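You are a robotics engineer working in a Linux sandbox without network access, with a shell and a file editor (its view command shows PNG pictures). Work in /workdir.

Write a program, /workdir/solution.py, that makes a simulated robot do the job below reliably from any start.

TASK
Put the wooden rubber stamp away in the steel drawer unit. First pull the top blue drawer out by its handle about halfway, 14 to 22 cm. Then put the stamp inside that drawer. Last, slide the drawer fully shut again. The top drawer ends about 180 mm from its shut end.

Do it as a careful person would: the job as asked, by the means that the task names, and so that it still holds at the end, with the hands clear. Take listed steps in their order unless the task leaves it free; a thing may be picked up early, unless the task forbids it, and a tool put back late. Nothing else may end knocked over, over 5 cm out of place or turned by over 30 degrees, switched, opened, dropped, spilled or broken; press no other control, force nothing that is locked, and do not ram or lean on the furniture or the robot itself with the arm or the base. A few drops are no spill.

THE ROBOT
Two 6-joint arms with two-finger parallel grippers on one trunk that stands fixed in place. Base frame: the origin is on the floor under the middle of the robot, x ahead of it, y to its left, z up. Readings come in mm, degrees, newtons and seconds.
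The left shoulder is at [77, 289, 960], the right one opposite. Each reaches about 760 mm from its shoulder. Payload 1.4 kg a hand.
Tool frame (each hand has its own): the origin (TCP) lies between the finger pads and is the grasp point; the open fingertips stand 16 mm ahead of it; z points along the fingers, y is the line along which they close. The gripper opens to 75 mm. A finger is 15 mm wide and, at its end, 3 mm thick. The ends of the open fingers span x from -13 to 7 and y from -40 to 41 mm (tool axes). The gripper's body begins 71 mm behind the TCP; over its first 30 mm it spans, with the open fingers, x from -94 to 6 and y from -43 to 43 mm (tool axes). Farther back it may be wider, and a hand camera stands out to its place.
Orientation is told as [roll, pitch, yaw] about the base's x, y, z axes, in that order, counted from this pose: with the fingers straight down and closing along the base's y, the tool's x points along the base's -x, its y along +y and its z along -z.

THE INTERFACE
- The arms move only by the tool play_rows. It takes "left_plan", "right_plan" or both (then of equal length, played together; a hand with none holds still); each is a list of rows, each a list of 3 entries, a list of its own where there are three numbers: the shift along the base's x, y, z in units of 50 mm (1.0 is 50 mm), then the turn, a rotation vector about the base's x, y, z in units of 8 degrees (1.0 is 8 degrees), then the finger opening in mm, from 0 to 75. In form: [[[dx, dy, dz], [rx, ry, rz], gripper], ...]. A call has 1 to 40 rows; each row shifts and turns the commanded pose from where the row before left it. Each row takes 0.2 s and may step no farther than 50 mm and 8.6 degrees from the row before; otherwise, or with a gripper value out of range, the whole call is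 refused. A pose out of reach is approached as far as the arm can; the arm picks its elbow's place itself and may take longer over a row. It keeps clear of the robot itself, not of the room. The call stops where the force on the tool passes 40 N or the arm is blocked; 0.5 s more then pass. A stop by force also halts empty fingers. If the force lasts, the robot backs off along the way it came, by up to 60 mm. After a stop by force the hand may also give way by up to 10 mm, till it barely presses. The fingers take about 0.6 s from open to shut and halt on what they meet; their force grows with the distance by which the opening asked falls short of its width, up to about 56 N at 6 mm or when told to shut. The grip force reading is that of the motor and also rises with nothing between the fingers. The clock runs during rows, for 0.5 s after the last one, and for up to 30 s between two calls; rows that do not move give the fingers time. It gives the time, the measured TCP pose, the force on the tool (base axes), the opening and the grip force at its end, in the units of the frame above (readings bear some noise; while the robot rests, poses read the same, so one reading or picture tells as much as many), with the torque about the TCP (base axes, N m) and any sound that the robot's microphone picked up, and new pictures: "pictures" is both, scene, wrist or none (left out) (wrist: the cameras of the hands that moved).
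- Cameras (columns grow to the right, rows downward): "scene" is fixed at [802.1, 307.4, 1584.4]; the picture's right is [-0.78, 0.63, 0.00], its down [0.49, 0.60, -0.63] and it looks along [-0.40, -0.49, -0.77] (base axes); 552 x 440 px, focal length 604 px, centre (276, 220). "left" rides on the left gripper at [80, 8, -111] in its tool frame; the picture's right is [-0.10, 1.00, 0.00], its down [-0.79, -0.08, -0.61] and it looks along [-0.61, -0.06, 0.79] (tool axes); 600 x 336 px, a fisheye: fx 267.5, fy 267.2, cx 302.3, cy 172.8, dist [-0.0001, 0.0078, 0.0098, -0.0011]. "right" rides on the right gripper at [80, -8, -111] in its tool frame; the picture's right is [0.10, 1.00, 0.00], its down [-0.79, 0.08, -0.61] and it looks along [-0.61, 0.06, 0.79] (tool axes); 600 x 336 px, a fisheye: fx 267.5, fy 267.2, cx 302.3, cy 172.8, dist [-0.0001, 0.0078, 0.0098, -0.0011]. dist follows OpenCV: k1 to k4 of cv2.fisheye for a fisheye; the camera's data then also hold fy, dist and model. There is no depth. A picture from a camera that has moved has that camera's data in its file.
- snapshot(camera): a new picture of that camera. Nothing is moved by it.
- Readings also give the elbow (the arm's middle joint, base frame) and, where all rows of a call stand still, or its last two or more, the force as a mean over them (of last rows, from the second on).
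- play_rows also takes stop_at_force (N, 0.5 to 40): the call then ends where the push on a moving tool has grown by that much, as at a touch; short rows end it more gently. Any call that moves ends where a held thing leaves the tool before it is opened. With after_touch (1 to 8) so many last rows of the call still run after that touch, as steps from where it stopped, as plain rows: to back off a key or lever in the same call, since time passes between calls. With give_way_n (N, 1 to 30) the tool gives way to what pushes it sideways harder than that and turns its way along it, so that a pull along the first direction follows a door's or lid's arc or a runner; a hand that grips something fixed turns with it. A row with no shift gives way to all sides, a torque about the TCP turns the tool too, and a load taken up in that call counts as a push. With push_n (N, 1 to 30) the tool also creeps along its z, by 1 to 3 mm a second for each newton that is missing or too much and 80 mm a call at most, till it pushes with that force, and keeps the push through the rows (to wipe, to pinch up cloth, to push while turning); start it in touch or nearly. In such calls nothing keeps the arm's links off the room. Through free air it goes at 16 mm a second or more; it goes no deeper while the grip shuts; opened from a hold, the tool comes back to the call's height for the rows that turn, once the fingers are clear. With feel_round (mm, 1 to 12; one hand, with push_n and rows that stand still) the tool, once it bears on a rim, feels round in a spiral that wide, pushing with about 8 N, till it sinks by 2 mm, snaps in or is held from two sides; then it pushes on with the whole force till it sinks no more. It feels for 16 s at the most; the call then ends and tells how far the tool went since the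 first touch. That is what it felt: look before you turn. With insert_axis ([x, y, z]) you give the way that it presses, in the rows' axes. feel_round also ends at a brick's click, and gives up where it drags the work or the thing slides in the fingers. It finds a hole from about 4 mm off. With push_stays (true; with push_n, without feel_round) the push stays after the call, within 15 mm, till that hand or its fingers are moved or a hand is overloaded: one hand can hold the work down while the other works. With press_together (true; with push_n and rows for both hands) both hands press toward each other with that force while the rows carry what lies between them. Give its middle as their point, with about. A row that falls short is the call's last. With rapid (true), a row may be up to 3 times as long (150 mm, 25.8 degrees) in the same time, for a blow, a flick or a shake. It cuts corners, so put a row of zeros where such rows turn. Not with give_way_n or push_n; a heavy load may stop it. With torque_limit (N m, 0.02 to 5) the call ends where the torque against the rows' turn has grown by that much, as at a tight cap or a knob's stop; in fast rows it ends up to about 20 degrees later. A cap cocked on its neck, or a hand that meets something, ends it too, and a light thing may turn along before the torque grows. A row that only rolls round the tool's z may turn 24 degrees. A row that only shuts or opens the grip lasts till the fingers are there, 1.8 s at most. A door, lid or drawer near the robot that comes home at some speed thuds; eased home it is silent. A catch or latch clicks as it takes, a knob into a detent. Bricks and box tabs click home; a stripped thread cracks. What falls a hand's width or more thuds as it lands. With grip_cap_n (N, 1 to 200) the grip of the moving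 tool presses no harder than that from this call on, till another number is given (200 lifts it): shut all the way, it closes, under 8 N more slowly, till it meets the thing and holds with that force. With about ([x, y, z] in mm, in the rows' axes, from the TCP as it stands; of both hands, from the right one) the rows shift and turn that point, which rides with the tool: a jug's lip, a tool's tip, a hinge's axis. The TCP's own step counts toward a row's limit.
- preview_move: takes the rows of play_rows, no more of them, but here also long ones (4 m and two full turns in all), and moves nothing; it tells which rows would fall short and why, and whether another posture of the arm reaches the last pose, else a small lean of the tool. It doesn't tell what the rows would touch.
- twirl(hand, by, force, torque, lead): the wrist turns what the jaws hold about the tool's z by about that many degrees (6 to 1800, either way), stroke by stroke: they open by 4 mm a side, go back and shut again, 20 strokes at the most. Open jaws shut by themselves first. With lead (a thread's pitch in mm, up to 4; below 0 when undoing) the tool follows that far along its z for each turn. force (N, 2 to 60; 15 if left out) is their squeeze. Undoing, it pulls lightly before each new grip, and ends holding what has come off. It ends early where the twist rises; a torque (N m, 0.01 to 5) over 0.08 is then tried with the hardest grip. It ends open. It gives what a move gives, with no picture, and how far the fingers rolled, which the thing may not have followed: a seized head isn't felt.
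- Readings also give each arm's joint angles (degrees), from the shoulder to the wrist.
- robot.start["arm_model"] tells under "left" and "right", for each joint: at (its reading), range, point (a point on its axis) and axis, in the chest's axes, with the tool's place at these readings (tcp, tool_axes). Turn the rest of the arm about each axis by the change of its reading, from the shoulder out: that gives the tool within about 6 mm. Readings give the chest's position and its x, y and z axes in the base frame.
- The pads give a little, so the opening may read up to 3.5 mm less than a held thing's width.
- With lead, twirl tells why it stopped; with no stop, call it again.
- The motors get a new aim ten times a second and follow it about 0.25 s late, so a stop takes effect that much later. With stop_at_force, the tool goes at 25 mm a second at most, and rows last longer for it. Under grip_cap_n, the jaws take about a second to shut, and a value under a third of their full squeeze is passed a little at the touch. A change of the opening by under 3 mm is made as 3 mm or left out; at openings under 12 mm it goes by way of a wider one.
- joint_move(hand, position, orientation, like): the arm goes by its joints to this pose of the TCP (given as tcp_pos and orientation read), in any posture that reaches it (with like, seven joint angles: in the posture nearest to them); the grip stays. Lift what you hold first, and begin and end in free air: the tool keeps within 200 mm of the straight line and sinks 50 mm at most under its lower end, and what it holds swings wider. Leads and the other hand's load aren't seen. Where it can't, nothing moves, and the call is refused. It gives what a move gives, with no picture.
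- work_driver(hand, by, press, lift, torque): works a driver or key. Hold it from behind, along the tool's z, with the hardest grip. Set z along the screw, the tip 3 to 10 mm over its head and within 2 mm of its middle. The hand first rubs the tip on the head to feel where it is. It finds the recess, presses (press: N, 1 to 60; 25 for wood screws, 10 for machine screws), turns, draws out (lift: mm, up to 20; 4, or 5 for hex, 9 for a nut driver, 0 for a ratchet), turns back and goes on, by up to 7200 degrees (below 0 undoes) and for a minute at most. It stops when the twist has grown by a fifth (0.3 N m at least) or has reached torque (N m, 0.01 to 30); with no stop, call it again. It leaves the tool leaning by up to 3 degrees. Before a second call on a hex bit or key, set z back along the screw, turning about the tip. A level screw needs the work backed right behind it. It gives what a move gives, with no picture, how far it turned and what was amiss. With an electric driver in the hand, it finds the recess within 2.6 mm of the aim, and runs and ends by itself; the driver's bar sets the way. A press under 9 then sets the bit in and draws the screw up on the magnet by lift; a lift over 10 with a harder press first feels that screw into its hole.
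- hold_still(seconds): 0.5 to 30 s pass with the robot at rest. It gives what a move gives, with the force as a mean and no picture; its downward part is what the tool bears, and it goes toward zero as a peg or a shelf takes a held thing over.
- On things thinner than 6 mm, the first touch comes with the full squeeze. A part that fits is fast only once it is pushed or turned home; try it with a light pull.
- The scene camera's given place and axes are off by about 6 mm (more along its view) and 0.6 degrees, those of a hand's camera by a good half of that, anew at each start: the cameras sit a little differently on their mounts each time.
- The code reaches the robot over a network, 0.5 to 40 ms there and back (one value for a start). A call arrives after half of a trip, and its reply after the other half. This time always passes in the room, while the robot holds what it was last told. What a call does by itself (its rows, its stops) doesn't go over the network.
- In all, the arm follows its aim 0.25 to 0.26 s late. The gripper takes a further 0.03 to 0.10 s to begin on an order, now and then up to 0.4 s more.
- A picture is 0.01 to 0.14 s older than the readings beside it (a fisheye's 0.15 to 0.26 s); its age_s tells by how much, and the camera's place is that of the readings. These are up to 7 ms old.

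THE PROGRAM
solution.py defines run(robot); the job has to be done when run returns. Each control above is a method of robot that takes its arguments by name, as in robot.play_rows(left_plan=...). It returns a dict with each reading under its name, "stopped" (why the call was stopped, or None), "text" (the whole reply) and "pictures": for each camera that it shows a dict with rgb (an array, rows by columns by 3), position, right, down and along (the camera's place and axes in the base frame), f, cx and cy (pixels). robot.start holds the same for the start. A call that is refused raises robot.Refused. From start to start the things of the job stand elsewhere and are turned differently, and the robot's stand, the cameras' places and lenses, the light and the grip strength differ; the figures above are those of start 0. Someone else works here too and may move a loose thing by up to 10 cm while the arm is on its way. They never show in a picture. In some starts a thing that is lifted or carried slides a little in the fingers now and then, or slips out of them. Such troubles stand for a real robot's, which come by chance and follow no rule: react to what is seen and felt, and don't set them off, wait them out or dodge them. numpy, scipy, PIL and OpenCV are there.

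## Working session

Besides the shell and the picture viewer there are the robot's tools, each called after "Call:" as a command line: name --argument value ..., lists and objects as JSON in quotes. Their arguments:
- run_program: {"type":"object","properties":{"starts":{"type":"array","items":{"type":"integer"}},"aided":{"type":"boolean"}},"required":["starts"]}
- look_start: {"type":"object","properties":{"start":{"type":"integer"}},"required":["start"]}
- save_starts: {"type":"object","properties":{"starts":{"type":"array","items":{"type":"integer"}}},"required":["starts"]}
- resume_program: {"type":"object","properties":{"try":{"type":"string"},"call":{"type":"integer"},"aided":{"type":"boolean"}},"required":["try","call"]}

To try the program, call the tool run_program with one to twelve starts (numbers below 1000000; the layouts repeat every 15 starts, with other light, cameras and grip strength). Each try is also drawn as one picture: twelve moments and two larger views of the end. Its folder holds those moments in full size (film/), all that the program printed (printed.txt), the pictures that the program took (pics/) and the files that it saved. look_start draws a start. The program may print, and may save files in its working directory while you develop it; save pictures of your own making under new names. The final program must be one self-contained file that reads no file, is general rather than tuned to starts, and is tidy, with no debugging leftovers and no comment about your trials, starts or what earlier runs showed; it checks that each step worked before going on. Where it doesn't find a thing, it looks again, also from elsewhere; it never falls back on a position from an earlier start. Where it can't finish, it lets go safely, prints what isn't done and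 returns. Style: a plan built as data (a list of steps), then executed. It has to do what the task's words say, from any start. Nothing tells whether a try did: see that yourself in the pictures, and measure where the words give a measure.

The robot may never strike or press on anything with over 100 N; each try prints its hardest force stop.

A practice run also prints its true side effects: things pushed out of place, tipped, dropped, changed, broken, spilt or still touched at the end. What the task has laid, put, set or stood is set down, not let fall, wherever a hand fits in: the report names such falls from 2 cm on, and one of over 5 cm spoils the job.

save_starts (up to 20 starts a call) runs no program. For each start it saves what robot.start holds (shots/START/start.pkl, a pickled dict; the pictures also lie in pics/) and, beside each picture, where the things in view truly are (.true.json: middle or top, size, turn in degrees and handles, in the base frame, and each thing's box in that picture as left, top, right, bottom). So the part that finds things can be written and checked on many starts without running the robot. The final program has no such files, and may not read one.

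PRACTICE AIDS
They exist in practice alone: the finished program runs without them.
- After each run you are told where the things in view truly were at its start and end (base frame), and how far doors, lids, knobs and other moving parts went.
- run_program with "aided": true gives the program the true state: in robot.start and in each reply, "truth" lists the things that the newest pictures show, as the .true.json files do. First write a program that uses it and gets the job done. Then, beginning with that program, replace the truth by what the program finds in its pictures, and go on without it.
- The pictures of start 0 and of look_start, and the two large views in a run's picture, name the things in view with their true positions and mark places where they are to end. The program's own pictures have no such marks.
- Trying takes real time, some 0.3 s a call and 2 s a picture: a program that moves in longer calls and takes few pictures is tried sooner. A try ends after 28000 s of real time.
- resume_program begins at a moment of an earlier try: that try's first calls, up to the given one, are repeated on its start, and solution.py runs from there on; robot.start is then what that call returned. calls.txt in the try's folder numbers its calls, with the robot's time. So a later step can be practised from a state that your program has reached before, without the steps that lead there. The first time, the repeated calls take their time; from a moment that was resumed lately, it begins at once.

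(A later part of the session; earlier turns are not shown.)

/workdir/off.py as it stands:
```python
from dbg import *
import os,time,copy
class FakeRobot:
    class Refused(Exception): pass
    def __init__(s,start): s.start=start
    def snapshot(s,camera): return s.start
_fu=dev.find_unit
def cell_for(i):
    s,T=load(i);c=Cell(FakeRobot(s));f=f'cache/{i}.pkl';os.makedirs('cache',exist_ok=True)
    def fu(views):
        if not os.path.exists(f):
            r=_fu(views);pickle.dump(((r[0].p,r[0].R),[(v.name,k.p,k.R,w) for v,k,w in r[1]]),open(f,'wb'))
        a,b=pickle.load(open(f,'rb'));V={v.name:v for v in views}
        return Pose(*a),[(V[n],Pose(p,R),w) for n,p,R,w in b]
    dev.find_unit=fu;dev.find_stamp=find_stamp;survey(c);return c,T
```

```bash
cd /workdir && cat src/h_hand.py src/i_cell.py src/j_plan.py
```

```text
class Hand:
    """One arm: its commanded pose, how far its readings are off, and its moves."""

    def __init__(self, cell, name):
        self.cell, self.name = cell, name
        self.arm = Arm(cell.reading, name)
        self.command = self.read()
        self.width = float(np.clip(cell.reading[name + "_width"], 0, OPEN))
        self.shift, self.twist = np.zeros(3), np.eye(3)
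        self.seen_at = None
        self.held, self.trail = None, []
        self.parked = False

    def read(self):
        return tool_pose(self.cell.reading, self.name)

    def gap(self):
        return self.cell.reading[self.name + "_width"]

    def pose(self):
        """Where the tool really is, in the unit's frame."""
        read = self.read()
        return self.cell.unit.inverse() @ Pose(read.p + self.shift, self.twist @ read.R)

    def as_read(self, places, axes):
        """What the readings would be with the tool at these poses of the unit's frame."""
        return self.cell.unit(places) - self.shift, self.twist.T @ self.cell.unit.R @ axes

    def aim(self, pose):
        return Pose(*self.as_read(pose.p, pose.R))

    def learn(self, view, camera):
        """Takes the readings' error from the camera's pose in the unit's frame, unless it is too large to be true."""
        real = self.cell.unit @ camera @ view.mount.inverse()
        if np.any(np.greater(real.apart(view.tool), (35, 11))):
            return False
        self.shift, self.twist, self.seen_at = real.p - view.tool.p, real.R @ view.tool.R.T, view.tool
        return True

    def angles(self):
        return self.arm.solve(self.command.p, self.command.R)[0]

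    def spheres(self, angles, width):
        """The tool's places, and the links and gripper as spheres, as the readings would have them."""
        places, axes, links, link_radii = self.arm.forward(angles)
        parts, part_radii = gripper_spheres(width, self.held)
        gripper = np.einsum("...ij,kj->...ki", axes, parts)
        return places[..., None, :], links, gripper, np.r_[link_radii, part_radii]

    def margins(self, angles, width, boxes, room=15.0, other=True):
        """For each limit or obstacle and each set of joint angles, the clearance as a share of a comfortable one."""
        places, links, gripper, radii = self.spheres(angles, width)
        read = np.concatenate([links, places + gripper], -2).astype(np.float32)
        real = np.concatenate([links, places + gripper @ self.twist.T], -2) + self.shift
        real = self.cell.unit.inverse()(real).astype(np.float32)
        shares = [self.arm.slack(angles) / 10, ((stand_distance(read) - radii).min(-1) - SELF_GAP) / 12]
        shares += [(box_distance(real, *part) - radii).min(-1) / room for part in boxes]
        if other:
            partner = self.cell.partner(self)
            place, links, gripper, partner_radii = partner.spheres(partner.angles(), partner.width)
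            gaps = cdist(read.reshape(-1, 3), np.vstack([links, place + gripper])) - partner_radii
            shares.append(((gaps.min(-1).reshape(read.shape[:-1]) - radii).min(-1) - SELF_GAP) / 20)
        return np.array(shares)

    def pose_margins(self, places, axes, width, boxes, room=15.0):
        """The least margin of each tool pose in the unit's frame, with the other arm taken as out of the way."""
        places, axes = self.as_read(places, axes)
        angles, slack = self.arm.solve(places, axes)
        margins = np.minimum(slack / 10, 0)
        margins[slack > 0] = self.margins(angles[slack > 0], width, boxes, room, other=False).min(0)
        return margins

    def play(self, poses, width=None, rest=0, **options):
        """Plays commanded poses as rows; gives why the call was stopped, or None."""
        self.width = self.width if width is None else float(width)
        self.parked = False
        way = [self.command, *poses]
        way += way[-1:] * rest
        while len(way) > 1:
            legs = list(zip(way[:40], way[1:]))
            rows = [[((end.p - start.p) / 50).tolist(), (np.degrees(turn_between(start.R, end.R)) / 8).tolist(), self.width]
                    for start, end in legs]
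            reply = self.cell.reading = self.cell.robot.play_rows(**{self.name + "_plan": rows}, **options)
            if reply["stopped"]:
                self.command = self.read()
                return reply["stopped"]
            short = re.search(r"out of reach.*?row (\d+)(?:.*?short by ([\d.]+) mm and ([\d.]+) degrees)?", reply["text"])
            if short:
                start, end = legs[int(short[1]) - 1]
                missed = np.array(short.groups("inf")[1:], float) / np.maximum(start.apart(end), 1e-3)
                self.command = end.toward(start, min(missed.max(), 1))
                return OUT_OF_REACH
            way = way[len(legs):]
            self.command = way[0]
        return None

    def line(self, goal, step, **options):
        """A straight move of the commanded pose, at most `step` mm a row, eased at both ends."""
        distance, degrees = self.command.apart(goal)
        return self.play([self.command.toward(goal, share) for share in eased(max(distance / step, degrees / 6))],
                         **options)

    def move(self, pose, step=15, **options):
        """A straight move through free air to a pose of the unit's frame."""
        self.check(self.line(self.aim(pose), step, **options))

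    def trace(self, poses, step):
        """A move along poses of the unit's frame, the first of which is where the hand is."""
        way = [self.command] + [self.aim(pose) for pose in poses[1:]]
        run = np.cumsum([0] + [max(np.divide(a.apart(b), (step, 6))) + 1e-6 for a, b in zip(way, way[1:])])
        marks = np.interp(eased(run[-1]) * run[-1], run, np.arange(len(way)))
        legs = np.minimum(marks.astype(int), len(way) - 2)
        return self.play([way[leg].toward(way[leg + 1], mark - leg) for leg, mark in zip(legs, marks)])

    def check(self, stopped):
        """After a move through free air: fails if the hand was stopped or is far from its command."""
        distance, degrees = self.read().apart(self.command)
        if stopped or distance > 22 or degrees > 6:
            self.command = self.read()
            raise Failure(f"the {self.name} hand didn't get there ({stopped or 'it fell short'})")

    def settle(self, pose, tolerance):
        """Leads the soft joints on until the readings put the tool at a pose of the unit's frame."""
        goal = self.aim(pose)
        for _ in range(4):
            read = self.read()
            distance, degrees = read.apart(goal)
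            if distance < tolerance and degrees < 2:
                return
            lead = self.command.p - read.p - 0.2 * (goal.p - read.p) * (distance < 12)
            lead *= min(1, 11 / (np.linalg.norm(lead) + 1e-9))
            self.check(self.line(Pose(goal.p + lead, goal.R), 14))

    def grip(self, width, **options):
        self.play([], width, rest=2, **options)

    def relax(self):
        """Takes the command back to where the tool is, so that the arm bears no load."""
        self.line(self.read(), 10)

    def route(self, goal, boxes, width):
        """The corners, in joint space, of a short and clear way to the joint angles `goal`."""
        start, random = self.angles(), np.random.default_rng(0)
        ends = self.margins(np.array([start, goal]), width, boxes, TRANSIT_ROOM).T[..., None, None] - 0.05
        best = start + np.array([[0], [0.2], [0.8], [1]]) * (goal - start)
        shares = np.linspace(0, 1, 14)[:, None]
        for scatter in (0, 5, 12, 25, 40, 15, 8, 4, 2):
            noise = np.radians(scatter) * random.normal(size=(130 if scatter else 1, 4, 6))
            noise[:, 2] = random.choice((0, 0.7), (len(noise), 1)) * noise[:, 1] + 0.7 * noise[:, 2]
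            noise[0] = noise[:, 0] = noise[:, 3] = 0
            corners = best + noise * random.choice((0, 1, 1), noise.shape)
            legs = np.diff(corners, axis=1)
            ways = (corners[:, :3, None] + shares * legs[:, :, None]).reshape(len(corners), -1, 6)
            needed = np.minimum(ends[0] + 3 * np.linalg.norm(ways - start, axis=-1),
                                ends[1] + 3 * np.linalg.norm(ways - goal, axis=-1))
            lack = np.maximum(np.minimum(needed, 1) - self.margins(ways, width, boxes, TRANSIT_ROOM), 0).max(0)
            index = (lack.max(1) + lack.mean(1) + 0.12 * np.linalg.norm(legs, axis=-1).sum(1)).argmin()
            best = corners[index]
            if not scatter and not lack.any():
                break
        if lack[index].max() > 0.5:
            raise Failure(f"no clear way for the {self.name} hand")
        return best

    def travel(self, goal, width):
        """Goes round everything to a pose given as the readings would have it; slowly where room is short."""
        angles, slack = self.arm.solve(goal.p, goal.R)
        if slack < 0:
            raise Failure(f"the {self.name} hand can't reach its goal")
        boxes, narrow = self.cell.obstacles(), min(width, self.width)
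        corners = self.route(angles, boxes, narrow)
        dense = np.vstack([np.linspace(a, b, 30, endpoint=False) for a, b in zip(corners, corners[1:])] + [angles])
        places, axes = self.arm.forward(dense)[:2]
        turns = Rotation.from_matrix(axes[1:] @ axes[:-1].transpose(0, 2, 1)).magnitude()
        rows = np.max([np.linalg.norm(np.diff(places, axis=0), axis=1) / 32, np.degrees(turns) / 7,
                       np.degrees(np.abs(np.diff(dense, axis=0))).max(1) / 8], 0)
        care = np.clip(3 - 1.4 * self.margins(dense[1:], narrow, boxes, TRANSIT_ROOM).min(0), 1, 2.5)
        run = np.r_[0, np.cumsum(rows * care + 1e-6)]
        way = np.stack([np.interp(eased(run[-1]) * run[-1], run, joint) for joint in dense.T], -1)
        self.check(self.play([Pose(*pose) for pose in zip(*self.arm.forward(way)[:2])], narrow))
        if width > narrow + 3:
            self.grip(width)

    def park(self):
        """Goes up and out to its own side."""
        if not self.parked:
            options = np.radians([(np.sign(self.arm.base[1]) * heading, shoulder, elbow, 70, 0, 0) for heading in
                                  (30, 45, 15, 60) for shoulder, elbow in ((0, 95), (-15, 95), (-20, 85))])
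            margins = self.margins(options, self.width, self.cell.obstacles(), 40.0).min(0)
            self.travel(Pose(*self.arm.forward(options[np.minimum(margins, 1).argmax()])[:2]), self.width)
            self.parked = True


# ---------------------------------------------------------------- what is known of the workplace

class Cell:
    """The robot, its hands and all that has been seen so far."""

    def __init__(self, robot):
        self.robot, self.reading = robot, robot.start
        self.unit = None
        self.opening = 0.0
        self.scene_camera = None
        self.stamp = None
        self.clutter, self.floor = Clutter(), DrawerFloor()
        self.hands = [Hand(self, name) for name in HANDS]
        self.lenses = {name: View(robot.start, name) for name in HANDS}
        self.worker = None

    def partner(self, hand):
        return self.hands[1 - self.hands.index(hand)]

    def employ(self, hand):
        """Clears the way for one hand."""
        self.partner(hand).park()
        self.worker = hand

    def view(self, camera):
        return View({**self.reading, "pictures": self.robot.snapshot(camera=camera)["pictures"]}, camera)

    def furniture(self, opening):
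        """The unit with its open drawer, and the room beside it, where other furniture may stand."""
        beside = [box((SLAB_BACK, -80), sides, (0, 800)) for sides in ((-900, -330), (330, 900))]
        return unit_boxes(opening) + beside + (well_walls(opening) + [well_floor(opening)] if opening > 30 else [])

    def obstacles(self):
        """What a travelling hand keeps clear of; the stamp may be anywhere on the top till it is put away."""
        handle = box((FRONT_U + self.opening, BAR_RADIUS + self.opening), (-87, 87), (BAR_Z - 6, BAR_Z + 6))
        boxes = self.furniture(self.opening) + self.clutter.boxes() + [handle]
        if not (self.stamp and self.stamp.in_drawer):
            height = self.stamp.pose(STAMP_POINTS)[:, 2].max() if self.stamp else TOP_Z + np.ptp(STAMP_POINTS[:, 2])
            boxes.append(box((SLAB_BACK, SLAB_FRONT - 15), (-SLAB_HALF, SLAB_HALF), (TOP_Z, height)))
        return boxes

    def look(self, hand, slide=0.0):
        """Takes a picture with a hand and corrects its pose by the unit's edges.

        Gives the view, the camera's pose in the unit's frame, and whether the edges were found.
        With `slide`, the drawer may be about that far from where it is believed, and is measured.
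        """
        hand.play([], rest=1)
        view = self.view(hand.name)
        near = hand.seen_at is not None and np.all(np.less(hand.seen_at.apart(view.tool), (130, 25)))
        guess, fit = hand.pose() @ view.mount, UnitFit(view)
        shift, degrees, tries = (4, 1.5, 3) if near else (8, 3, 6)
        match = fit.solve(guess, self.opening, shift, degrees, slide, tries)
        if slide and not match.measures_opening():
            match = fit.solve(guess, fit.scan(match.camera), shift, degrees, 8.0, tries)
        if not (match.measures_opening() if slide else match.places_camera()) or not hand.learn(view, match.camera):
            return view, guess, False
        self.clutter.add(view, match.camera)
        self.opening = match.opening if slide else self.opening
        return view, match.camera, True

    def look_for_stamp(self):
        """Looks with the fixed camera; gives the sighting, or None."""
        view = self.view("scene")
        sighting = find_stamp(view, self.scene_camera, self.opening)
        return sighting if sighting and sighting.share_seen > 0.8 and sighting.overlap > 0.68 else None


# ---------------------------------------------------------------- choosing hands and poses

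def grid(*values):
    """Every combination of the values, as one array for each."""
    return [column.ravel().astype(float) for column in np.meshgrid(*values, indexing="ij")]


def turns_about(axis, degrees):
    return turn(np.radians(degrees)[..., None] * axis)


def handle_axes(flip, lean, sway):
    """Fingers from above that close across the bar: leaning out from the front and swaying along the bar."""
    return turns_about(EY, lean) @ turns_about(EZ, -90 * flip) @ TOOL_DOWN @ turns_about(EY, sway)


def at_bar(axes, flip, along, opening, out=0.0, back=0.0):
    """The tool's places with the bar between the pads, or `out` mm behind them, or `back` mm ahead of them."""
    bar = np.stack(np.broadcast_arrays(opening, along, BAR_Z), -1)
    return bar + (flip * out)[..., None] * axes[..., 1] + (3 - back) * axes[..., 2]


HandleGrip = collections.namedtuple("HandleGrip", "hand flip lean sway along reach")


def grip_pose(grip, opening, out=0.0, back=0.0, lean=None):
    flip, lean, sway = np.array([grip.flip, grip.lean if lean is None else lean, grip.sway])
    axes = handle_axes(flip, lean, sway)
    return Pose(at_bar(axes, flip, grip.along, opening, out, back), axes)


def plan_pull(cell):
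    """The hand and grip for the handle, and how far out that grip can pull."""
    flip, lean, sway, along = grid((1, -1), range(6, 49, 3), range(-30, 31, 10), (-35, 0, 35))
    axes, things = handle_axes(flip, lean, sway), cell.clutter.boxes()
    cost = 0.004 * np.abs(lean - 27) + 0.003 * np.abs(sway) + 0.001 * np.abs(along)
    choices = []
    for hand in cell.hands:
        def margins(opening, back, width, room=15.0):
            return hand.pose_margins(at_bar(axes, flip, along, opening, back=back), axes, width,
                                     cell.furniture(opening) + things, room)

        least = np.min([margins(cell.opening, back, AROUND_BAR) for back in (0, 35, 70)], 0)
        for reach in np.append(np.arange(PULL - 90, PULL, 15), PULL):
            least = np.min([least, margins(reach + 15, 0, 12), margins(reach, 50, AROUND_BAR)], 0)
            worth = np.minimum(least, 1.4) - cost - (reach < PULL) * (0.45 + 0.002 * (PULL - reach))
            best = worth.argmax()
            choices.append((worth[best], least[best],
                            HandleGrip(hand, flip[best], lean[best], sway[best], along[best], reach)))
    _, margin, grip = max(choices, key=lambda choice: choice[0])
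    if margin < 0.1:
        raise Failure("neither hand reaches the handle")
    return grip


def plan_hook(cell, grip):
    """Near the robot's stand: how to go on, more upright, with one finger behind the bar. None if no further."""
    flip, lean, sway = grid([grip.flip], np.arange(-2, grip.lean + 1, 1.0), grip.sway + np.array((-10, 0, 10, 20)))
    axes = handle_axes(flip, lean, sway)
    for reach in np.arange(PULL, cell.opening + 4, -4):
        places = at_bar(axes, flip, grip.along, reach, out=HOOKED)
        margins = np.min([grip.hand.pose_margins(places, axes, AROUND_BAR, cell.furniture(reach), 12.0),
                          grip.hand.pose_margins(places + 3 * EX, axes, AROUND_BAR, []),
                          grip.hand.pose_margins(places - 50 * axes[:, :, 2], axes, AROUND_BAR, []) + 0.4], 0)
        best = (np.minimum(margins, 1.2) - 0.004 * np.abs(sway - grip.sway)).argmax()
        if margins[best] > 0.3:
            return grip._replace(lean=lean[best], sway=sway[best], reach=reach)
    return None


def push_lean(first_lean, travelled):
    """A hand that has to begin upright leans out as the drawer makes room."""
    return np.clip(first_lean + travelled / 3.6, first_lean, np.maximum(first_lean, 22))


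def plan_push(cell, like=None):
    """The hand and pose that push on the handle with shut fingers; with `like`, only the lean is chosen anew."""
    variants = ([like.flip], [like.sway], [like.along]) if like else ((1, -1), range(-50, 51, 10), (-35, 0, 35))
    flip, sway, along, lean = grid(*variants, range(-8, 33, 2))
    cost = 0.008 * np.abs(lean - 22) + 0.004 * np.abs(sway) + 0.001 * np.abs(along)
    things, choices = cell.clutter.boxes(), []
    stations = [(cell.opening, PUSHING + 4, back) for back in (0, 30, 60)]
    stations += [(opening, PUSHING, 0) for opening in np.linspace(cell.opening, 0, 5)] + [(0, PUSHING + 25, 60)]
    for hand in [like.hand] if like else cell.hands:
        least = np.inf
        for opening, out, back in stations:
            axes = handle_axes(flip, push_lean(lean, cell.opening - opening), sway)
            least = np.minimum(least, hand.pose_margins(at_bar(axes, flip, along, opening, out, back), axes, SHUT,
                                                        cell.furniture(opening) + things))
        worth = np.minimum(least, 1.3) - cost + 0.15 * (hand is cell.worker)
        best = worth.argmax()
        choices.append((worth[best], least[best], HandleGrip(hand, flip[best], lean[best], sway[best], along[best], 0)))
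    _, margin, grip = max(choices, key=lambda choice: choice[0])
    if margin < -0.3:
        raise Failure("neither hand reaches the open drawer's handle")
    return grip


def plan_set_down(cell, hand, held, level, yaws=np.arange(0, 360, 15)):
    """The best tool pose, and its worth, for setting the stamp down in the drawer.

    `held` is the stamp's pose in the tool frame, and `level` are tool axes with which it would rest.
    """
    far, near = SLAB_FRONT + 45, WELL_FRONT + cell.opening - 42
    yaw, u, v = grid(yaws, np.linspace(far, max(near, far), 5), np.arange(-140, 141, 10))
    axes = turns_about(EZ, yaw) @ level
    corners = (Pose(axes=level) @ held)(STAMP_POINTS)
    middle = np.append((corners.min(0) + corners.max(0))[:2] / 2, corners[:, 2].min())
    spots = np.stack([u, v, 0 * u + FLOOR_Z], -1)
    places = spots - turns_about(EZ, yaw) @ middle
    boxes = unit_boxes(cell.opening) + well_walls(cell.opening) + cell.clutter.boxes()
    soles = (Pose(axes=level) @ held)(SOLE) @ turns_about(EZ, -yaw)[:, None] + places[:, None, None]
    walls = np.min([u - SLAB_FRONT, WELL_FRONT + cell.opening - u, WELL_HALF - np.abs(v)], 0)
    least = np.minimum((walls - np.linalg.norm((corners - middle)[:, :2], axis=1).max()) / 10, 1.4)
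    for rise in (0, 50, 110, 170, TOP_Z + CARRY_ABOVE - FLOOR_Z):
        alive = least > -0.2
        least[alive] = np.minimum(least[alive], hand.pose_margins(places[alive] + rise * EZ, axes[alive], OFF_KNOB, boxes))
    roll = hand.arm.solve(*hand.as_read(places, axes))[0][:, 5]
    cost = cell.floor.unsteadiness(soles - cell.opening * EX) + 0.001 * np.abs(u - (far + near) / 2) + 0.05 * np.abs(roll)
    worth = least - cost - (least < 0.3)
    best = worth.argmax()
    return Pose(places[best], axes[best]), worth[best], least[best]


def plan_carry(cell, hand, goal):
    """Tool poses on a clear way to `goal` that keeps the stamp level, and over the unit or its drawer."""
    start, shares = hand.pose(), np.linspace(0, 1, 30)[:, None]
    swing = goal.R @ start.R.T
    yaw = np.arctan2(swing[1, 0] - swing[0, 1], swing[0, 0] + swing[1, 1])
    tilts = turn(shares * turn_between(turn(yaw * EZ) @ start.R, goal.R))
    boxes = unit_boxes(cell.opening) + cell.clutter.boxes(cautious=True)
    ways = []
    for way_round, bend, rise, lateness in itertools.product((0, 1), (0, -1, 1), (0, 150), (1, 2.5, 0.5)):
        bulge = (goal.p - start.p) * (bend, -bend, 0) / 2 + rise * EZ
        places = start.p + shares * (goal.p - start.p) + 2 * shares * (1 - shares) * bulge
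        axes = tilts @ turn(shares ** lateness * (yaw - way_round * np.sign(yaw) * 2 * np.pi) * EZ) @ start.R
        margin = hand.pose_margins(places, axes, hand.gap(), boxes)[2:-2].min()
        overhang = np.max((np.abs(places[:, 1]) - WELL_HALF + 40) * (places[:, 0] > SLAB_FRONT - 30), initial=0)
        cost = 0.1 * way_round + 0.05 * abs(bend) + 0.003 * rise + 0.02 * (lateness != 1) + 0.01 * overhang
        ways.append((min(margin, 1.2) - cost, margin, places, axes))
    _, margin, places, axes = max(ways, key=lambda way: way[0])
    if margin < -0.2:
        raise Failure("no clear way from the stamp to the drawer")
    return [Pose(*pose) for pose in zip(places, axes)]


def pick_pose(sighting, axes):
    """The tool's pose for taking the stamp by its knob; at a lying stamp the fingertips stay off the surface."""
    place = sighting.pose.p - axes @ KNOB_IN_TOOL
    if sighting.rest != "standing":
        place = sighting.pose.p - axes @ (KNOB_IN_TOOL[0], 0, 3)
    return Pose(place, axes)


def pick_way(sighting, pose):
    """The poses from which the hand looks at the stamp and goes down to it."""
    if not sighting.in_drawer:
        return [pose.shifted(-back * pose.R[:, 2]) for back in (HOVER, 36, 0)]
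    return [pose.shifted(rise * EZ) for rise in (TOP_Z + 50 - pose.p[2], 120, HOVER, 0)]


def pick_width(sighting):
    return OFF_KNOB if sighting.in_drawer else ROUND_KNOB


def plan_pick(cell, sighting):
    """The hand and tool axes that can take the stamp and set it down in the drawer."""
    standing = sighting.rest == "standing"
    shank = sighting.pose.R[:, 2]
    yaws = np.arange(0, 360, 15.0) if standing else \
        np.degrees(np.arctan2(shank[1], shank[0])) + np.array([0, 180, -20, 160, 20, 200])
    boxes = unit_boxes(cell.opening)[1:3] + well_walls(cell.opening) + cell.clutter.boxes(cautious=True)
    options = []
    for hand, sway, lean in itertools.product(cell.hands, range(-40, 41, 10), (0, -8, 8, -16, 16)):
        axes = turns_about(EZ, yaws) @ TOOL_DOWN @ turn_deg(EY, sway) @ turn_deg(EX, lean)
        ways = [pick_way(sighting, pick_pose(sighting, one)) for one in axes]
        places = np.array([[pose.p for pose in way + [way[-1].shifted(CARRY_ABOVE * EZ)]] for way in ways])
        least = hand.pose_margins(places, np.repeat(axes[:, None], places.shape[1], 1), pick_width(sighting),
                                  boxes, 15.0 if standing else 11.0).min(1)
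        roll = hand.arm.solve(*hand.as_read(places[:, -1], axes))[0][:, 5]
        cost = 0.006 * abs(sway) + 0.012 * abs(lean) + 0.06 * np.abs(roll) + 0.1 * (hand is not cell.worker)
        worth = np.minimum(least, 1.5) - cost
        for best in np.argsort(-worth)[:1 if standing else 2]:
            options.append((worth[best], least[best], hand, axes[best]))
    chosen = (-np.inf, None, None)
    for worth, least, hand, axes in sorted(options, key=lambda option: -option[0])[:30]:
        if least < 0.15 or min(worth, 1.2) + 0.2 * worth <= chosen[0]:
            continue
        held = pick_pose(sighting, axes).inverse() @ sighting.pose
        _, place_worth, place_margin = plan_set_down(cell, hand, held, axes, np.arange(0, 360, 30))
        total = min(worth, place_worth) + 0.2 * worth
        if place_margin > 0.15 and total > chosen[0]:
            chosen = (total, hand, axes)
    if chosen[1] is None:
        raise Failure("neither hand can take the stamp to the drawer")
    return chosen[1:]


def plan_view(cell, targets, avoid=()):
    """The hand and the pose above the unit whose camera sees the points `targets` best."""
    middle = np.mean(targets, 0)
    yaw, tilt, back, height = grid(np.arange(0, 360, 20), (0, -15), (0, 50, 100, 150), (840, 880, 930))
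    axes = turns_about(EZ, yaw) @ TOOL_DOWN @ turns_about(EY, tilt)
    places = middle * (1, 1, 0) + back[:, None] * axes[:, :, 0] * (1, 1, 0) + height[:, None] * EZ
    choices = []
    for hand in cell.hands:
        view = cell.lenses[hand.name]
        cameras = places + axes @ view.mount.p
        pixels = view.project((targets - cameras[:, None]) @ (axes @ view.mount.R))
        shown = view.shows(pixels)
        shown &= ~behind_platform(cell.unit(cameras)[:, None], (targets - cameras[:, None]) @ cell.unit.R.T)
        for part in unit_boxes(cell.opening)[1:3]:
            shown &= ray_box(cameras[:, None], targets - cameras[:, None], *part)[0] > 1
        margins = hand.pose_margins(places, axes, hand.width, cell.obstacles(), TRANSIT_ROOM)
        effort = np.linalg.norm(hand.arm.solve(*hand.as_read(places, axes))[0] - hand.angles(), axis=1)
        worth = shown.mean(1) + 0.2 * (hand is cell.worker) - 0.08 * effort - 0.0005 * height - 3 * np.maximum(1 - margins, 0)
        for earlier in avoid:
            worth -= np.linalg.norm(cameras - earlier, axis=1) < 90
        best = worth.argmax()
        choices.append((worth[best], margins[best], hand, Pose(places[best], axes[best])))
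    _, margin, hand, pose = max(choices, key=lambda choice: choice[0])
    if margin < 0.5:
        raise Failure("no place to look from")
    return hand, pose
```

```bash
cd /workdir && cat src/k_job.py
```

```text
# ---------------------------------------------------------------- looking

def survey(cell):
    """Finds the unit and what stands on it; where it isn't seen, the hands look from other places."""
    for yaw, tilt in ((None, None), (0, 20), (35, 15), (-35, 15)):
        if yaw is not None:
            for hand in cell.hands:
                hand.line(Pose((*hand.command.p[:2], 1070), hand.command.R), 25)
                axes = turn_deg(EZ, yaw) @ turn_deg(EY, -tilt) @ TOOL_DOWN
                hand.line(Pose((330, 0.75 * hand.arm.base[1], 1070), axes), 25, rest=1)
        views = [cell.view(camera) for camera in ("scene",) + HANDS]
        found = find_unit(views)
        if found:
            break
    else:
        raise Failure("the drawer unit isn't seen")
    cell.unit, sightings = found
    cameras = {view.name: camera for view, camera, _ in sightings}
    cell.scene_camera = cameras.get("scene", cell.unit.inverse() @ views[0].camera)
    cell.clutter.add(views[0], cell.scene_camera)
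    for hand, view in zip(cell.hands, views[1:]):
        if hand.name in cameras:
            hand.learn(view, cameras[hand.name])
            cell.clutter.add(view, cameras[hand.name])
    cell.stamp = find_stamp(views[0], cell.scene_camera, cell.opening)


def drawer_floor(cell):
    """Points on the part of the drawer's floor that is out."""
    us = np.linspace(SLAB_FRONT + 30, max(WELL_FRONT + cell.opening - 20, SLAB_FRONT + 40), 3)
    return plane_grid(us, np.linspace(-165, 165, 7)).reshape(-1, 3) + FLOOR_Z * EZ


def unit_top(back):
    """Points on the unit's top, from its front edge to `back`."""
    return plane_grid(np.linspace(back, SLAB_FRONT, 4), np.linspace(-200, 200, 5)).reshape(-1, 3) + TOP_Z * EZ


def look_over(cell, targets, avoid=(), slide=0.0):
    """Takes a hand to where it sees the points `targets`, and looks."""
    hand, pose = plan_view(cell, targets, avoid)
    cell.employ(hand)
    hand.travel(hand.aim(pose), hand.width)
    return cell.look(hand, slide)


def below(cell, place):
    """Points round the spot under a place, on the unit's top or on its drawer's floor."""
    surface = drawer_floor(cell) if place[0] > SLAB_FRONT else unit_top(-450)
    return surface[np.argsort(np.linalg.norm((surface - place)[:, :2], axis=1))[:9]]


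def locate_stamp(cell, near):
    """Finds the stamp with the fixed camera, or else with a hand: first at the place `near`, then in others."""
    cell.stamp, places = cell.look_for_stamp(), []
    for targets in (below(cell, near), unit_top(-330), drawer_floor(cell),
                    unit_top(-450), drawer_floor(cell), unit_top(-250)):
        if cell.stamp:
            return
        view, camera, _ = look_over(cell, targets, places)
        places.append(camera.p)
        cell.stamp = find_stamp(view, camera, cell.opening)
    if not cell.stamp:
        raise Failure("the stamp isn't seen on the unit or in its drawer")


# ---------------------------------------------------------------- the drawer

def approach_handle(cell, grip, width, out=0.0, replan=None):
    """Brings the fingers down to the handle in stages, with a look before each; gives the grip as last planned."""
    hand = grip.hand
    cell.employ(hand)
    high = grip_pose(grip, cell.opening, out, back=125)
    roomy = hand.pose_margins(high.p[None], high.R[None], width, cell.obstacles(), 20.0)[0] > 0.8
    hand.travel(hand.aim(grip_pose(grip, cell.opening, out, back=125 if roomy else 70)), width)
    seen = False
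    for back in (70, 35)[not roomy:] + (0,):
        seen |= cell.look(hand, slide=3.0 * (cell.opening > 0))[2]
        if back == 0 and not seen:
            raise Failure("the handle isn't seen")
        grip = replan(cell, grip) if replan else grip
        hand.settle(grip_pose(grip, cell.opening, out, back), 2.5 if back == 0 else 5.0)
    return grip


def draw_drawer(cell, hand, target, offset, lean=0.0):
    """Leads the hand along the runners; the handle is `offset` mm behind the TCP while the arm bears no load."""
    outward, axes = cell.unit.R[:, 0], turn_deg(cell.unit.R[:, 1], lean) @ hand.command.R
    for _ in range(4):
        missing = target - cell.opening
        if abs(missing) < 4:
            break
        before = cell.opening
        stopped = hand.line(Pose(hand.command.p + missing * outward, axes), 14)
        cell.opening = max(0.0, hand.pose().p[0] - offset - STRETCH * np.sign(missing))
        if stopped == OUT_OF_REACH:
            break
        if stopped or (abs(missing) > 35 and abs(cell.opening - before) < 5):
            raise Failure(f"the drawer doesn't move ({stopped or 'the hand stays behind'})")
    hand.relax()


def open_drawer(cell):
    grip = plan_pull(cell)
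    hand = grip.hand
    approach_handle(cell, grip, AROUND_BAR)
    hand.grip(SHUT)
    if abs(hand.gap() - 2 * BAR_RADIUS) > 4:
        raise Failure("the fingers missed the handle")
    offset = hand.pose().p[0] - cell.opening
    draw_drawer(cell, hand, grip.reach, offset)
    if abs(hand.gap() - 2 * BAR_RADIUS) > 4:
        raise Failure("the handle slipped from the fingers")
    hand.grip(AROUND_BAR)
    hook = plan_hook(cell, grip) if cell.opening < PULL - 12 else None
    if hook:
        cell.look(hand, slide=4.0)
        hand.move(grip_pose(hook, cell.opening, out=HOOKED), 5)
        draw_drawer(cell, hand, hook.reach, HOOKED, -WRIST_YIELD)
    back_off(cell, hand)


def drawer_is_half_out(cell):
    """Measures the opening from above, and notes what lies in the drawer."""
    places = []
    for _ in range(3):
        view, camera, found = look_over(cell, drawer_floor(cell), places, slide=10.0 + 30.0 * len(places))
        places.append(camera.p)
        if found:
            cell.floor.add(view, camera, cell.opening)
            return PULL_RANGE[0] < cell.opening < PULL_RANGE[1]
    return False


def shut_drawer(cell):
    """Pushes on the handle with shut fingers, and eases the drawer home till the hand stalls."""
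    push = approach_handle(cell, plan_push(cell), SHUT, out=PUSHING + 4, replan=plan_push)
    hand, first, inward = push.hand, cell.opening, -cell.unit.R[:, 0]
    way = [grip_pose(push, opening, PUSHING, lean=push_lean(push.lean, first - opening))
           for opening in np.linspace(first + 8, min(first, 10), 12)]
    stopped = hand.trace(way, 13)
    for _ in range(9):
        before = hand.pose().p[0]
        cell.opening = float(np.clip(before - PUSHED_AT, 0, first))
        near = cell.opening < 22
        stopped = stopped or hand.line(hand.command.shifted(inward * (8 if near else cell.opening - 14)), 0.7 if near else 6)
        if stopped or (before - hand.pose().p[0] < 2.5 and hand.read().apart(hand.command)[0] > 15):
            break
    hand.line(hand.read().shifted(-14 * inward), 8)
    back_off(cell, hand)


def drawer_is_shut(cell):
    front = np.array([(0, v, z) for v in (-150, 0, 150) for z in (BAR_Z, TOP_Z)], float)
    found, places = cell.look(cell.worker, slide=8.0)[2], []
    while not found and len(places) < 2:
        _, camera, found = look_over(cell, front + 20 * EX, places, slide=30.0)
        places.append(camera.p)
    return found and cell.opening < 5


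# ---------------------------------------------------------------- the stamp

def reach_stamp(cell):
    """Brings a hand round the knob, with a look before each stage; None if the stamp is no longer there."""
    hand, axes = plan_pick(cell, cell.stamp)
    cell.employ(hand)
    stages = pick_way(cell.stamp, pick_pose(cell.stamp, axes))
    hand.travel(hand.aim(stages[0]), pick_width(cell.stamp))
    for stage in range(1, len(stages)):
        view, camera, _ = cell.look(hand)
        expected, cell.stamp = cell.stamp, find_stamp(view, camera, cell.opening)
        if not cell.stamp or cell.stamp.rest != expected.rest or cell.stamp.pose.apart(expected.pose)[0] > 18:
            return None
        hand.settle(pick_way(cell.stamp, pick_pose(cell.stamp, axes))[stage], 4.0)
    view, camera, _ = cell.look(hand)
    pose, overlap = follow_stamp(view, camera, cell.stamp.pose)
    if overlap < 0.6 or pose.apart(cell.stamp.pose)[0] > 14:
        cell.stamp = None
        return None
    cell.stamp = cell.stamp._replace(pose=pose)
    hand.settle(pick_pose(cell.stamp, axes), 2.5)
    return hand


def take_stamp(cell):
    """Grips the stamp by its knob; gives the hand that holds it."""
    near = cell.stamp.pose.p if cell.stamp else unit_top(-330).mean(0)
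    cell.stamp = None
    for _ in range(5):
        if not cell.stamp:
            locate_stamp(cell, near)
        near = cell.stamp.pose.p
        hand = reach_stamp(cell)
        if hand:
            hand.grip(SHUT)
            if holds_knob(hand):
                hand.held, hand.trail = hand.pose().inverse() @ cell.stamp.pose, []
                return hand
            cell.stamp = None
        back_off(cell, cell.worker)
    raise Failure("the stamp couldn't be gripped")


def holds_knob(hand):
    return 2 * KNOB_RADIUS - 9 < hand.gap() < 2 * KNOB_RADIUS + 4


def watch_stamp(cell, hand):
    """Corrects the hand's pose, and notes how the stamp sits in the fingers now."""
    view, camera, _ = cell.look(hand)
    if hand.gap() < 8:
        raise Failure("the stamp slipped from the fingers")
    tool = hand.pose()
    sights = (tool @ hand.held)(STAMP_POINTS) - camera.p
    if all(ray_box(camera.p, sights, *wall)[0].min() > 1 for wall in well_walls(cell.opening)):
        pose, overlap = follow_stamp(view, camera, tool @ hand.held)
        if overlap > 0.65:
            hand.held = tool.inverse() @ pose


def stamp_bottom(hand):
    return (hand.pose() @ hand.held)(STAMP_POINTS)[:, 2].min()


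def lower_onto(hand, support_z):
    """Lowers the held stamp till it bears on a level surface, and takes the load off the arm."""
    def height():
        return stamp_bottom(hand) - support_z

    def lag():
        return hand.read().p[2] - hand.command.p[2]

    stopped = height() > 20 and hand.line(hand.command.shifted((16 - height()) * EZ), 10)
    free_lag = np.clip(lag(), 1, 5)
    for _ in range(9):
        if stopped or height() < -12 or lag() - free_lag > (3 if height() < 8 else 6):
            break
        stopped = hand.line(hand.command.shifted(-4 * EZ), 3)
    hand.relax()
    hand.held = None


def stow_stamp(cell):
    hand = take_stamp(cell)
    level = hand.pose().R
    lift = TOP_Z + CARRY_ABOVE - cell.stamp.pose(STAMP_POINTS)[:, 2].min()
    cell.stamp = None
    hand.settle(hand.pose().shifted((lift + 4) * EZ), 7.0)
    watch_stamp(cell, hand)
    goal, _, margin = plan_set_down(cell, hand, hand.held, level)
    if margin < 0:
        raise Failure("no room for the hand in the drawer")
    hand.trail = plan_carry(cell, hand, goal.shifted((TOP_Z + CARRY_ABOVE + 4 - FLOOR_Z) * EZ))
    hand.check(hand.trace(hand.trail, 18))
    for rise in (150, 80, 25):
        watch_stamp(cell, hand)
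        hand.settle(goal.shifted(rise * EZ), 5.0)
    lower_onto(hand, FLOOR_Z)
    back_off(cell, hand)


def stamp_is_in_drawer(cell):
    view, camera, _ = cell.look(cell.worker)
    cell.stamp = find_stamp(view, camera, cell.opening)
    if not cell.stamp:
        locate_stamp(cell, cell.worker.pose().p)
    return cell.stamp.in_drawer


# ---------------------------------------------------------------- letting go

def back_off(cell, hand):
    """Opens the fingers and draws them clear of the handle or the stamp."""
    pose = hand.pose()
    if pose.p[0] > cell.opening + FRONT_U:
        ahead = (np.array([cell.opening, pose.p[1], BAR_Z]) - pose.p) @ pose.R[:, 2]
        width, way, length = AROUND_BAR, -pose.R[:, 2], 50 - ahead
    elif pose.p[0] > SLAB_FRONT:
        width, way, length = OFF_KNOB, EZ, TOP_Z + 60 - pose.p[2]
    else:
        width, way, length = ROUND_KNOB, EZ, TOP_Z + 115 - pose.p[2]
    if length > 10:
        if hand.width < width and hand.gap() > 5:
            hand.grip(width)
        hand.line(hand.read().shifted(cell.unit.R @ way * length), 16)


def let_go(cell):
    """Draws the hand clear. A held stamp is set down first: in the drawer if it is inside, else where it was taken."""
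    hand = cell.worker
    if hand is None:
        return
    hand.relax()
    if hand.held is not None and hand.gap() > 8:
        if hand.trail and stamp_bottom(hand) > PANEL_TOP - 30:
            nearest = np.argmin([hand.pose().apart(pose)[0] for pose in hand.trail])
            hand.trace([hand.pose()] + hand.trail[nearest::-1], 15)
        lower_onto(hand, TOP_Z if hand.pose().p[0] < SLAB_FRONT else FLOOR_Z)
    hand.held = None
    back_off(cell, hand)


def clear_hands(cell):
    for hand in cell.hands:
        hand.park()


def hands_are_clear(cell):
    return all(hand.parked for hand in cell.hands)


# ---------------------------------------------------------------- the plan

Step = collections.namedtuple("Step", "goal act check tries needs_last")

PLAN = [
    Step("find the drawer unit", survey, lambda cell: cell.unit is not None, tries=1, needs_last=False),
    Step("pull the top drawer half out", open_drawer, drawer_is_half_out, tries=4, needs_last=False),
    Step("put the stamp in the drawer", stow_stamp, stamp_is_in_drawer, tries=6, needs_last=True),
    Step("slide the drawer shut", shut_drawer, drawer_is_shut, tries=3, needs_last=False),
    Step("take the hands clear", clear_hands, hands_are_clear, tries=2, needs_last=False),
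]


def attempt(cell, goal, action):
    """Gives what the action gives; after a failure it lets go and gives None."""
    for act in (action, let_go):
        try:
            return act(cell)
        except (Failure, cell.robot.Refused) as trouble:
            print(f"{goal}: {trouble}")
    return None


def run(robot):
    """Works through the plan. A step is repeated till its check passes, after the one before if that has come undone."""
    cell, index, tried = Cell(robot), 0, collections.Counter()
    while index < len(PLAN) and tried[index] < PLAN[index].tries:
        step = PLAN[index]
        tried[index] += 1
        attempt(cell, step.goal, step.act)
        if attempt(cell, step.goal, step.check):
            index += 1
        elif step.needs_last and not attempt(cell, step.goal, PLAN[index - 1].check):
            index -= 1
    if index == len(PLAN):
        print("The stamp is in the top drawer, and the drawer is shut.")
    else:
        print("Not done: " + "; ".join(step.goal for step in PLAN[index:]) + ".")
```

```bash
cd /workdir && cat q15.py sim.py sm.sh lk.py z_dev.py; grep -il "leant" runs/*/trace.txt; ls runs | tail -30
```

```text
from lk import *
import sys
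class FR:
    def __init__(s,st): s.start=st
run=sys.argv[1];L,E=getlog(run);c=Cell(FR(L[0][2]));c.unit=cabpose(load(int(run.split('start')[1])%15)[1])
for k in map(int,sys.argv[2:]):
    n,a,r=L[k];h=c.hands['right_plan' in a];c.reading=r;p=h.read();q,sl=h.arm.solve(p.p,p.R)
    pl,li,gr,ra=h.spheres(q,r[h.name+'_width']);P=np.concatenate([li,pl+gr]);Q=c.unit.inverse()(P)
    print(k,np.degrees(q),r[h.name+'_joint angles'],'z',c.unit.R.T@p.R[:,2]*100,'x',c.unit.R.T@p.R[:,0]*100)
    for nm,PP,B in(('stand',P,STAND),('unit',Q,unit_boxes(0))):
        D=np.array([box_distance(PP,*b)-ra for b in B])
        for j in np.argsort(D.min(0))[:3]: print('   ',nm,'box',D[:,j].argmin(),'sphere',j,'gap %.1f'%D[:,j].min(),PP[j],ra[j])
    print(r['text'][-400:])
from off import *
import sys
class Sim:
    class Refused(Exception): pass
    def __init__(s,cell,stamp):
        s.c=cell;s.start=cell.reading;s.cmd={h:tool_pose(s.start,h) for h in HANDS};s.w={h:75. for h in HANDS};s.op=0.;s.stamp=stamp;s.held=None;s.bar=None
        s.t=0;s.calls=0;s.worst={};s.phase='';s.maxop=0;s.boxes=cell.clutter.boxes();s.log=[]
    def note(s,k,v,info):
        k=(s.phase,k)
        if k not in s.worst or v<s.worst[k][0]: s.worst[k]=(v,info)
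    def play_rows(s,**k):
        h=[x for x in HANDS if x+'_plan' in k][0];H=s.c.hands[HANDS.index(h)];U=s.c.unit;s.calls+=1;s.t+=.5
        for sh,ro,w in k[h+'_plan']:
            assert np.linalg.norm(sh)<=1 and np.linalg.norm(ro)*8<=8.6,(sh,ro)
            p=s.cmd[h]=Pose(s.cmd[h].p+50*np.array(sh),turn(np.radians(8*np.array(ro)))@s.cmd[h].R);s.t+=.2
            t=U.inverse()@p;bar=t.inverse()((s.op,t.p[1],BAR_Z));near=abs(bar[2])<22 and abs(t.p[1])<90
            if w==0 and s.w[h]>0 and s.bar is None and s.held is None:
                if near and abs(bar[1])<s.w[h]/2: s.bar=h
                elif np.linalg.norm(s.stamp.pose.p-t.p)<12: s.held=(h,t.inverse()@s.stamp.pose)
            if w>0 and s.bar==h: s.bar=None
            if w>0 and s.held and s.held[0]==h:
                s.held=None;s.stamp=s.stamp._replace(in_drawer=s.stamp.pose.p[2]<700)
            s.w[h]=w
            if s.bar==h: s.w[h]=11.5;s.op=max(0,t.p[0]-4)
            elif near and w==34 and abs(bar[1])<40 and t.p[0]>s.op: s.op=max(s.op,t.p[0]-16)
            elif near and w==0 and abs(bar[1])<40:
                s.op=max(0,min(s.op,t.p[0]-4))
                if t.p[0]<4: t=t.shifted((4-t.p[0])*EX)
            if s.held and s.held[0]==h:
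                s.w[h]=28;q=t@s.held[1];lo=q(STAMP_POINTS)[:,2].min()
                if lo<FLOOR_Z: t=t.shifted((FLOOR_Z-lo)*EZ);q=t@s.held[1]
                s.stamp=s.stamp._replace(pose=q)
            s.maxop=max(s.maxop,s.op);s.at=getattr(s,'at',dict(s.cmd));s.at[h]=p=U@t
            q,sl=H.arm.solve(p.p,p.R);s.note('joint',float(sl),h)
            pl,li,gr,ra=H.spheres(q,s.w[h]);P=np.concatenate([li,pl+gr]);real=U.inverse()(P)
            s.note('stand',(stand_distance(P)-ra).min(),h)
            O=s.c.partner(H);a,b,c_,d=O.spheres(O.angles(),O.width);s.note('other',((cdist(P,np.vstack([b,a+c_]))-d).min(1)-ra).min(),h)
            n=len(ra)-(3 if H.held is not None else 0)
            for nm,bx in (('unit',unit_boxes(s.op)+well_walls(s.op)),('things',s.boxes)):
                D=np.array([box_distance(real[:n],*b)-ra[:n] for b in bx]);i=np.unravel_index(D.argmin(),D.shape);s.note(nm,D.min(),(int(i[0]),int(i[1]),t.p.round().tolist()))
        r=dict(s.start);r['stopped']=None;r['text']=''
        for g in HANDS:
            p=s.at[g];r[g+'_tcp_pos']=p.p;r[g+'_orientation']=Rotation.from_matrix(p.R@TOOL_DOWN).as_euler('xyz',degrees=True);r[g+'_width']=s.w[g]
        s.log.append((s.phase,h,round(s.t,1),t.p.round().tolist()))
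        return r
def floor_add(f,*a):
    P=plane_grid(f.us,f.vs);f.seen[:]=True
    for v in (44,-42,-129): f.marks[np.abs(np.hypot(P[...,0]+140,P[...,1]-v)-28)<8]=.65
    f.marks[(P[...,0]<-215)&(P[...,1]<40)&(P[...,1]>-150)]=.5
def simulate(i,move=(0,0),rest='standing',yaw=None,verbose=False,inside=None,c=None):
    c=c or cell_for(i)[0];st=c.stamp
    R=st.pose.R if yaw is None else turn_deg(EZ,yaw)@dict(RESTS)[rest]
    p=st.pose.p+(*move,0);p[2]=TOP_Z-(STAMP_POINTS@R.T)[:,2].min()
    st=st._replace(pose=Pose(p,R),rest=rest);c.stamp=st
    for h in c.hands: h.shift=np.zeros(3);h.twist=np.eye(3)
    S=Sim(c,st);c.robot=S
    def look(hand,slide=0.):
        if slide: c.opening=S.op
        return None,hand.pose()@c.lenses[hand.name].mount,True
    c.look=look;c.look_for_stamp=lambda:S.stamp;dev.find_stamp=lambda *a:S.stamp;dev.follow_stamp=lambda v,cam,g:(g,.9);DrawerFloor.add=floor_add
    ok=True;t0=time.time()
    for st_,ph in zip(dev.PLAN[1:],('open','stow','shut','park')):
        S.phase=ph
        if inside is not None and ph=='stow':
            p=np.array([*inside,FLOOR_Z-(STAMP_POINTS@R.T)[:,2].min()]);S.stamp=st._replace(pose=Pose(p,R),in_drawer=True)
        attempt(c,ph,st_.act)
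        if not attempt(c,ph,st_.check): ok=False;break
    bad={k:(round(float(v[0])),v[1]) for k,v in S.worst.items() if v[0]<{'joint':4,'stand':25,'other':30,'unit':11,'things':14}[k[1]]}
    print(i,np.round(move),rest,yaw,'OK' if ok else 'FAIL '+ph,'op %.0f'%S.maxop,'t %.0f'%S.t,'cpu %.0f'%(time.time()-t0),S.stamp.pose.p.round(),bad,flush=True)
    if verbose:
        for l in S.log:print(l)
    return S
if __name__=='__main__':
    for i in map(int,sys.argv[1:]): simulate(i)
#!/bin/bash
for r in "$@"; do echo "== $r"; grep -E "STAMP|FOLLOW|PRINT|LOOK [0-9]+ False|heard|\[\"|\['" runs/$r/trace.txt | grep -v "plan_" | sed -e 's/array//g' -e 's/np.float64//g' | cut -c1-190; done
from dbg import *
import sys
def getlog(run): return pickle.load(open(f'runs/{run}/log.pkl','rb'))
def view_at(L,k):
    j=k
    while L[j][0]=='snapshot': j-=1
    return View({**L[j][2],'pictures':L[k][2]['pictures']},L[k][1]['camera'])
def show(run,ks,wood=False):
    L,E=getlog(run);ims=[]
    for k in ks:
        v=view_at(L,k);e=[e for e in E if e[0]=='look' and e[1]==k]
        if e:
            e=e[0];cam=Pose(e[3],e[4]);im=draw(v,cam,e[5],f'{run} {k}')
            for s in E:
                if s[0]=='stamp' and s[1]==k and s[3] is not None:
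                    for part in (KNOB,NECK,BLOCK,LABEL):
                        cv2.polylines(im,[cv2.convexHull(v.pixels(cam,Pose(*s[3])(part)).astype(np.int32))],True,(0,255,0),1)
        else: im=np.clip(v.rgb[:,:,::-1],0,255).astype(np.uint8)
        ims.append(im)
        if wood: ims.append(cv2.cvtColor((wood_share(v)*255).astype(np.uint8),cv2.COLOR_GRAY2BGR))
    return ims
if __name__=='__main__':
    ims=[]
    for a in sys.argv[1:]:
        run,ks=a.split(':');w=ks.endswith('w');ims+=show(run,map(int,ks.rstrip('w').split(',')),w)
    cv2.imwrite('t.png',mont(ims,2 if len(ims)<=8 else 3))


# ======================= development instrumentation (not part of the final program)
import pickle as _pk, time as _tm, traceback as _tb, builtins as _bi
np.set_printoptions(precision=1, suppress=True, linewidth=170)
_LOG, _EV, _F = [], [], open("trace.txt", "w") if False else None
def _say(*a):
    global _F
    if _F is None: _F = open("trace.txt", "w")
    _bi.print(*a, file=_F, flush=True)
def print(*a):
    _bi.print(*a); _say("PRINT", *a)
class _Spy:
    def __init__(s, robot):
        s._r, s.start, s.Refused = robot, robot.start, robot.Refused
        _LOG.append(("start", {}, robot.start))
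    def __getattr__(s, name):
        f = getattr(s._r, name)
        def call(**k):
            r = f(**k); _LOG.append((name, k, r)); return r
        return call
def _true(name):
    for _, _, r in _LOG[::-1][:2]:
        for t in r.get("truth", []):
            if t["name"] == name and "centre" in t: return t
def _trueunit():
    d = [t for t in _LOG[0][2].get("truth", []) if t["name"] == "top drawer" and "axis" in t]
    if not d: return None
    d = d[0]; a = np.round(np.arctan2(d["axis"][1], d["axis"][0]) / (np.pi / 4)) * np.pi / 4
    return floor_pose(d["handles"][0][0], d["handles"][0][1], a)
def _wrap(owner, name, after):
    f = getattr(owner, name) if not isinstance(owner, dict) else owner[name]
    def g(*a, **k):
        t = _tm.process_time(); r = f(*a, **k); after(r, _tm.process_time() - t, *a, **k); return r
    if isinstance(owner, dict): owner[name] = g
    else: setattr(owner, name, g)
def _play(r, dt, h, poses, *a, **k):
    rd = h.read(); R = h.cell.reading
    U = h.cell.unit.R if h.cell.unit else np.eye(3)
    d = _true("top drawer")
    extra = [l for l in R["text"].split("\n") if l and not l.startswith(("left_", "right_", "chest", "clock")) and "joints allow" not in l]
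    _say(len(_LOG) - 1, h.name[0], "t%.1f" % R["clock"], "at", h.pose().p if h.cell.unit else rd.p, "lag", (rd.p - h.command.p) @ U, "%.1fd" % rd.apart(h.command)[1],
         "F", np.array(R[h.name + "_force"]) @ U, "w", R[h.name + "_width"], "op", d and d.get("now"), r or "", extra or "")
_wrap(Hand, "play", _play)
def _solve(r, dt, fit, camera, opening, *a, **k):
    global _last; _last = r
_wrap(UnitFit, "solve", _solve)
def _look(r, dt, c, h, slide=0.0):
    d = _true("top drawer")
    _EV.append(("look", len(_LOG) - 1, h.name, r[1].p, r[1].R, c.opening, r[2]))
    _say("  LOOK", len(_LOG) - 1, r[2], "n%.0f s%.2f m%.2f" % (_last.score(), _last.share(), _last.share(_last.moves)), "op %.1f" % c.opening, "true", d and d.get("now"), "shift", h.shift @ c.unit.R,
         "twist", np.degrees(Rotation.from_matrix(h.twist).as_rotvec()) @ c.unit.R, "%.1fs" % dt)
_wrap(Cell, "look", _look)
def _truestamp():
    t, U = _true("rubber stamp"), _trueunit()
    return t and U and U.inverse()(t["centre"])
def _mid(p):
    c = p(STAMP_POINTS); return (c.min(0) + c.max(0)) / 2
def _fs(r, dt, view, *a):
    _EV.append(("stamp", len(_LOG) - 1, view.name, r and (r.pose.p, r.pose.R)))
    _say("  STAMP", view.name, r and (_mid(r.pose), r.rest, r.in_drawer, round(float(r.overlap), 2), round(r.share_seen, 2)), "true", _truestamp(), "%.1fs" % dt)
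_wrap(globals(), "find_stamp", _fs)
def _fo(r, dt, view, camera, guess):
    tool = camera @ view.mount.inverse(); held = tool.inverse() @ r[0]
    _EV.append(("stamp", len(_LOG) - 1, view.name, (r[0].p, r[0].R)))
    _say("  FOLLOW", _mid(r[0]), "ov %.2f" % r[1], "in tool", held.p, "tilt %.1f" % np.degrees(np.arccos(min(r[0].R[2, 2], 1))), "true", _truestamp(), "%.1fs" % dt)
_wrap(globals(), "follow_stamp", _fo)
def _short(r):
    if isinstance(r, Hand): return r.name
    if isinstance(r, Pose): return (r.p, "z", r.R[:, 2].round(2).tolist(), "x", r.R[:, 0].round(2).tolist())
    if isinstance(r, np.ndarray) and r.shape == (3, 3): return ("z", r[:, 2].round(2).tolist(), "x", r[:, 0].round(2).tolist())
    if isinstance(r, tuple): return [_short(x) for x in r]
    if isinstance(r, list): return len(r)
    return round(float(r), 2) if isinstance(r, (float, np.floating, np.integer)) else r
for _n in [n for n in list(globals()) if n.startswith("plan_")]:
    _wrap(globals(), _n, lambda r, dt, *a, _n=_n, **k: None if _n == "plan_set_down" and len(a) > 4 else _say("  " + _n, _short(r), "%.1fs" % dt))
_wrap(Hand, "route", lambda r, dt, *a, **k: _say("  route %.1fs" % dt))
def _fu(r, dt, *a):
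    U = _trueunit()
    _say("  UNIT", r and (r[0].p, [(v.name, round(w, 2)) for v, _, w in r[1]]), "err", r and U and np.array(r[0].apart(U)), "%.1fs" % dt)
_wrap(globals(), "find_unit", _fu)
_run = run
def run(robot):
    try:
        _run(_Spy(robot))
    except Exception:
        print(_tb.format_exc()[-900:])
    _pk.dump((_LOG, _EV), open("log.pkl", "wb"))
runs/011_start29/trace.txt
runs/013_start45/trace.txt
011_start23
011_start25
011_start26
011_start27
011_start28
011_start29
012_start30
012_start31
012_start32
012_start33
012_start34
012_start35
012_start36
012_start37
012_start38
012_start39
012_start41
012_start43
013_start45
013_start46
013_start47
013_start49
013_start51
013_start55
013_start56
013_start57
013_start58
013_start59
013_start66
013_start73
```

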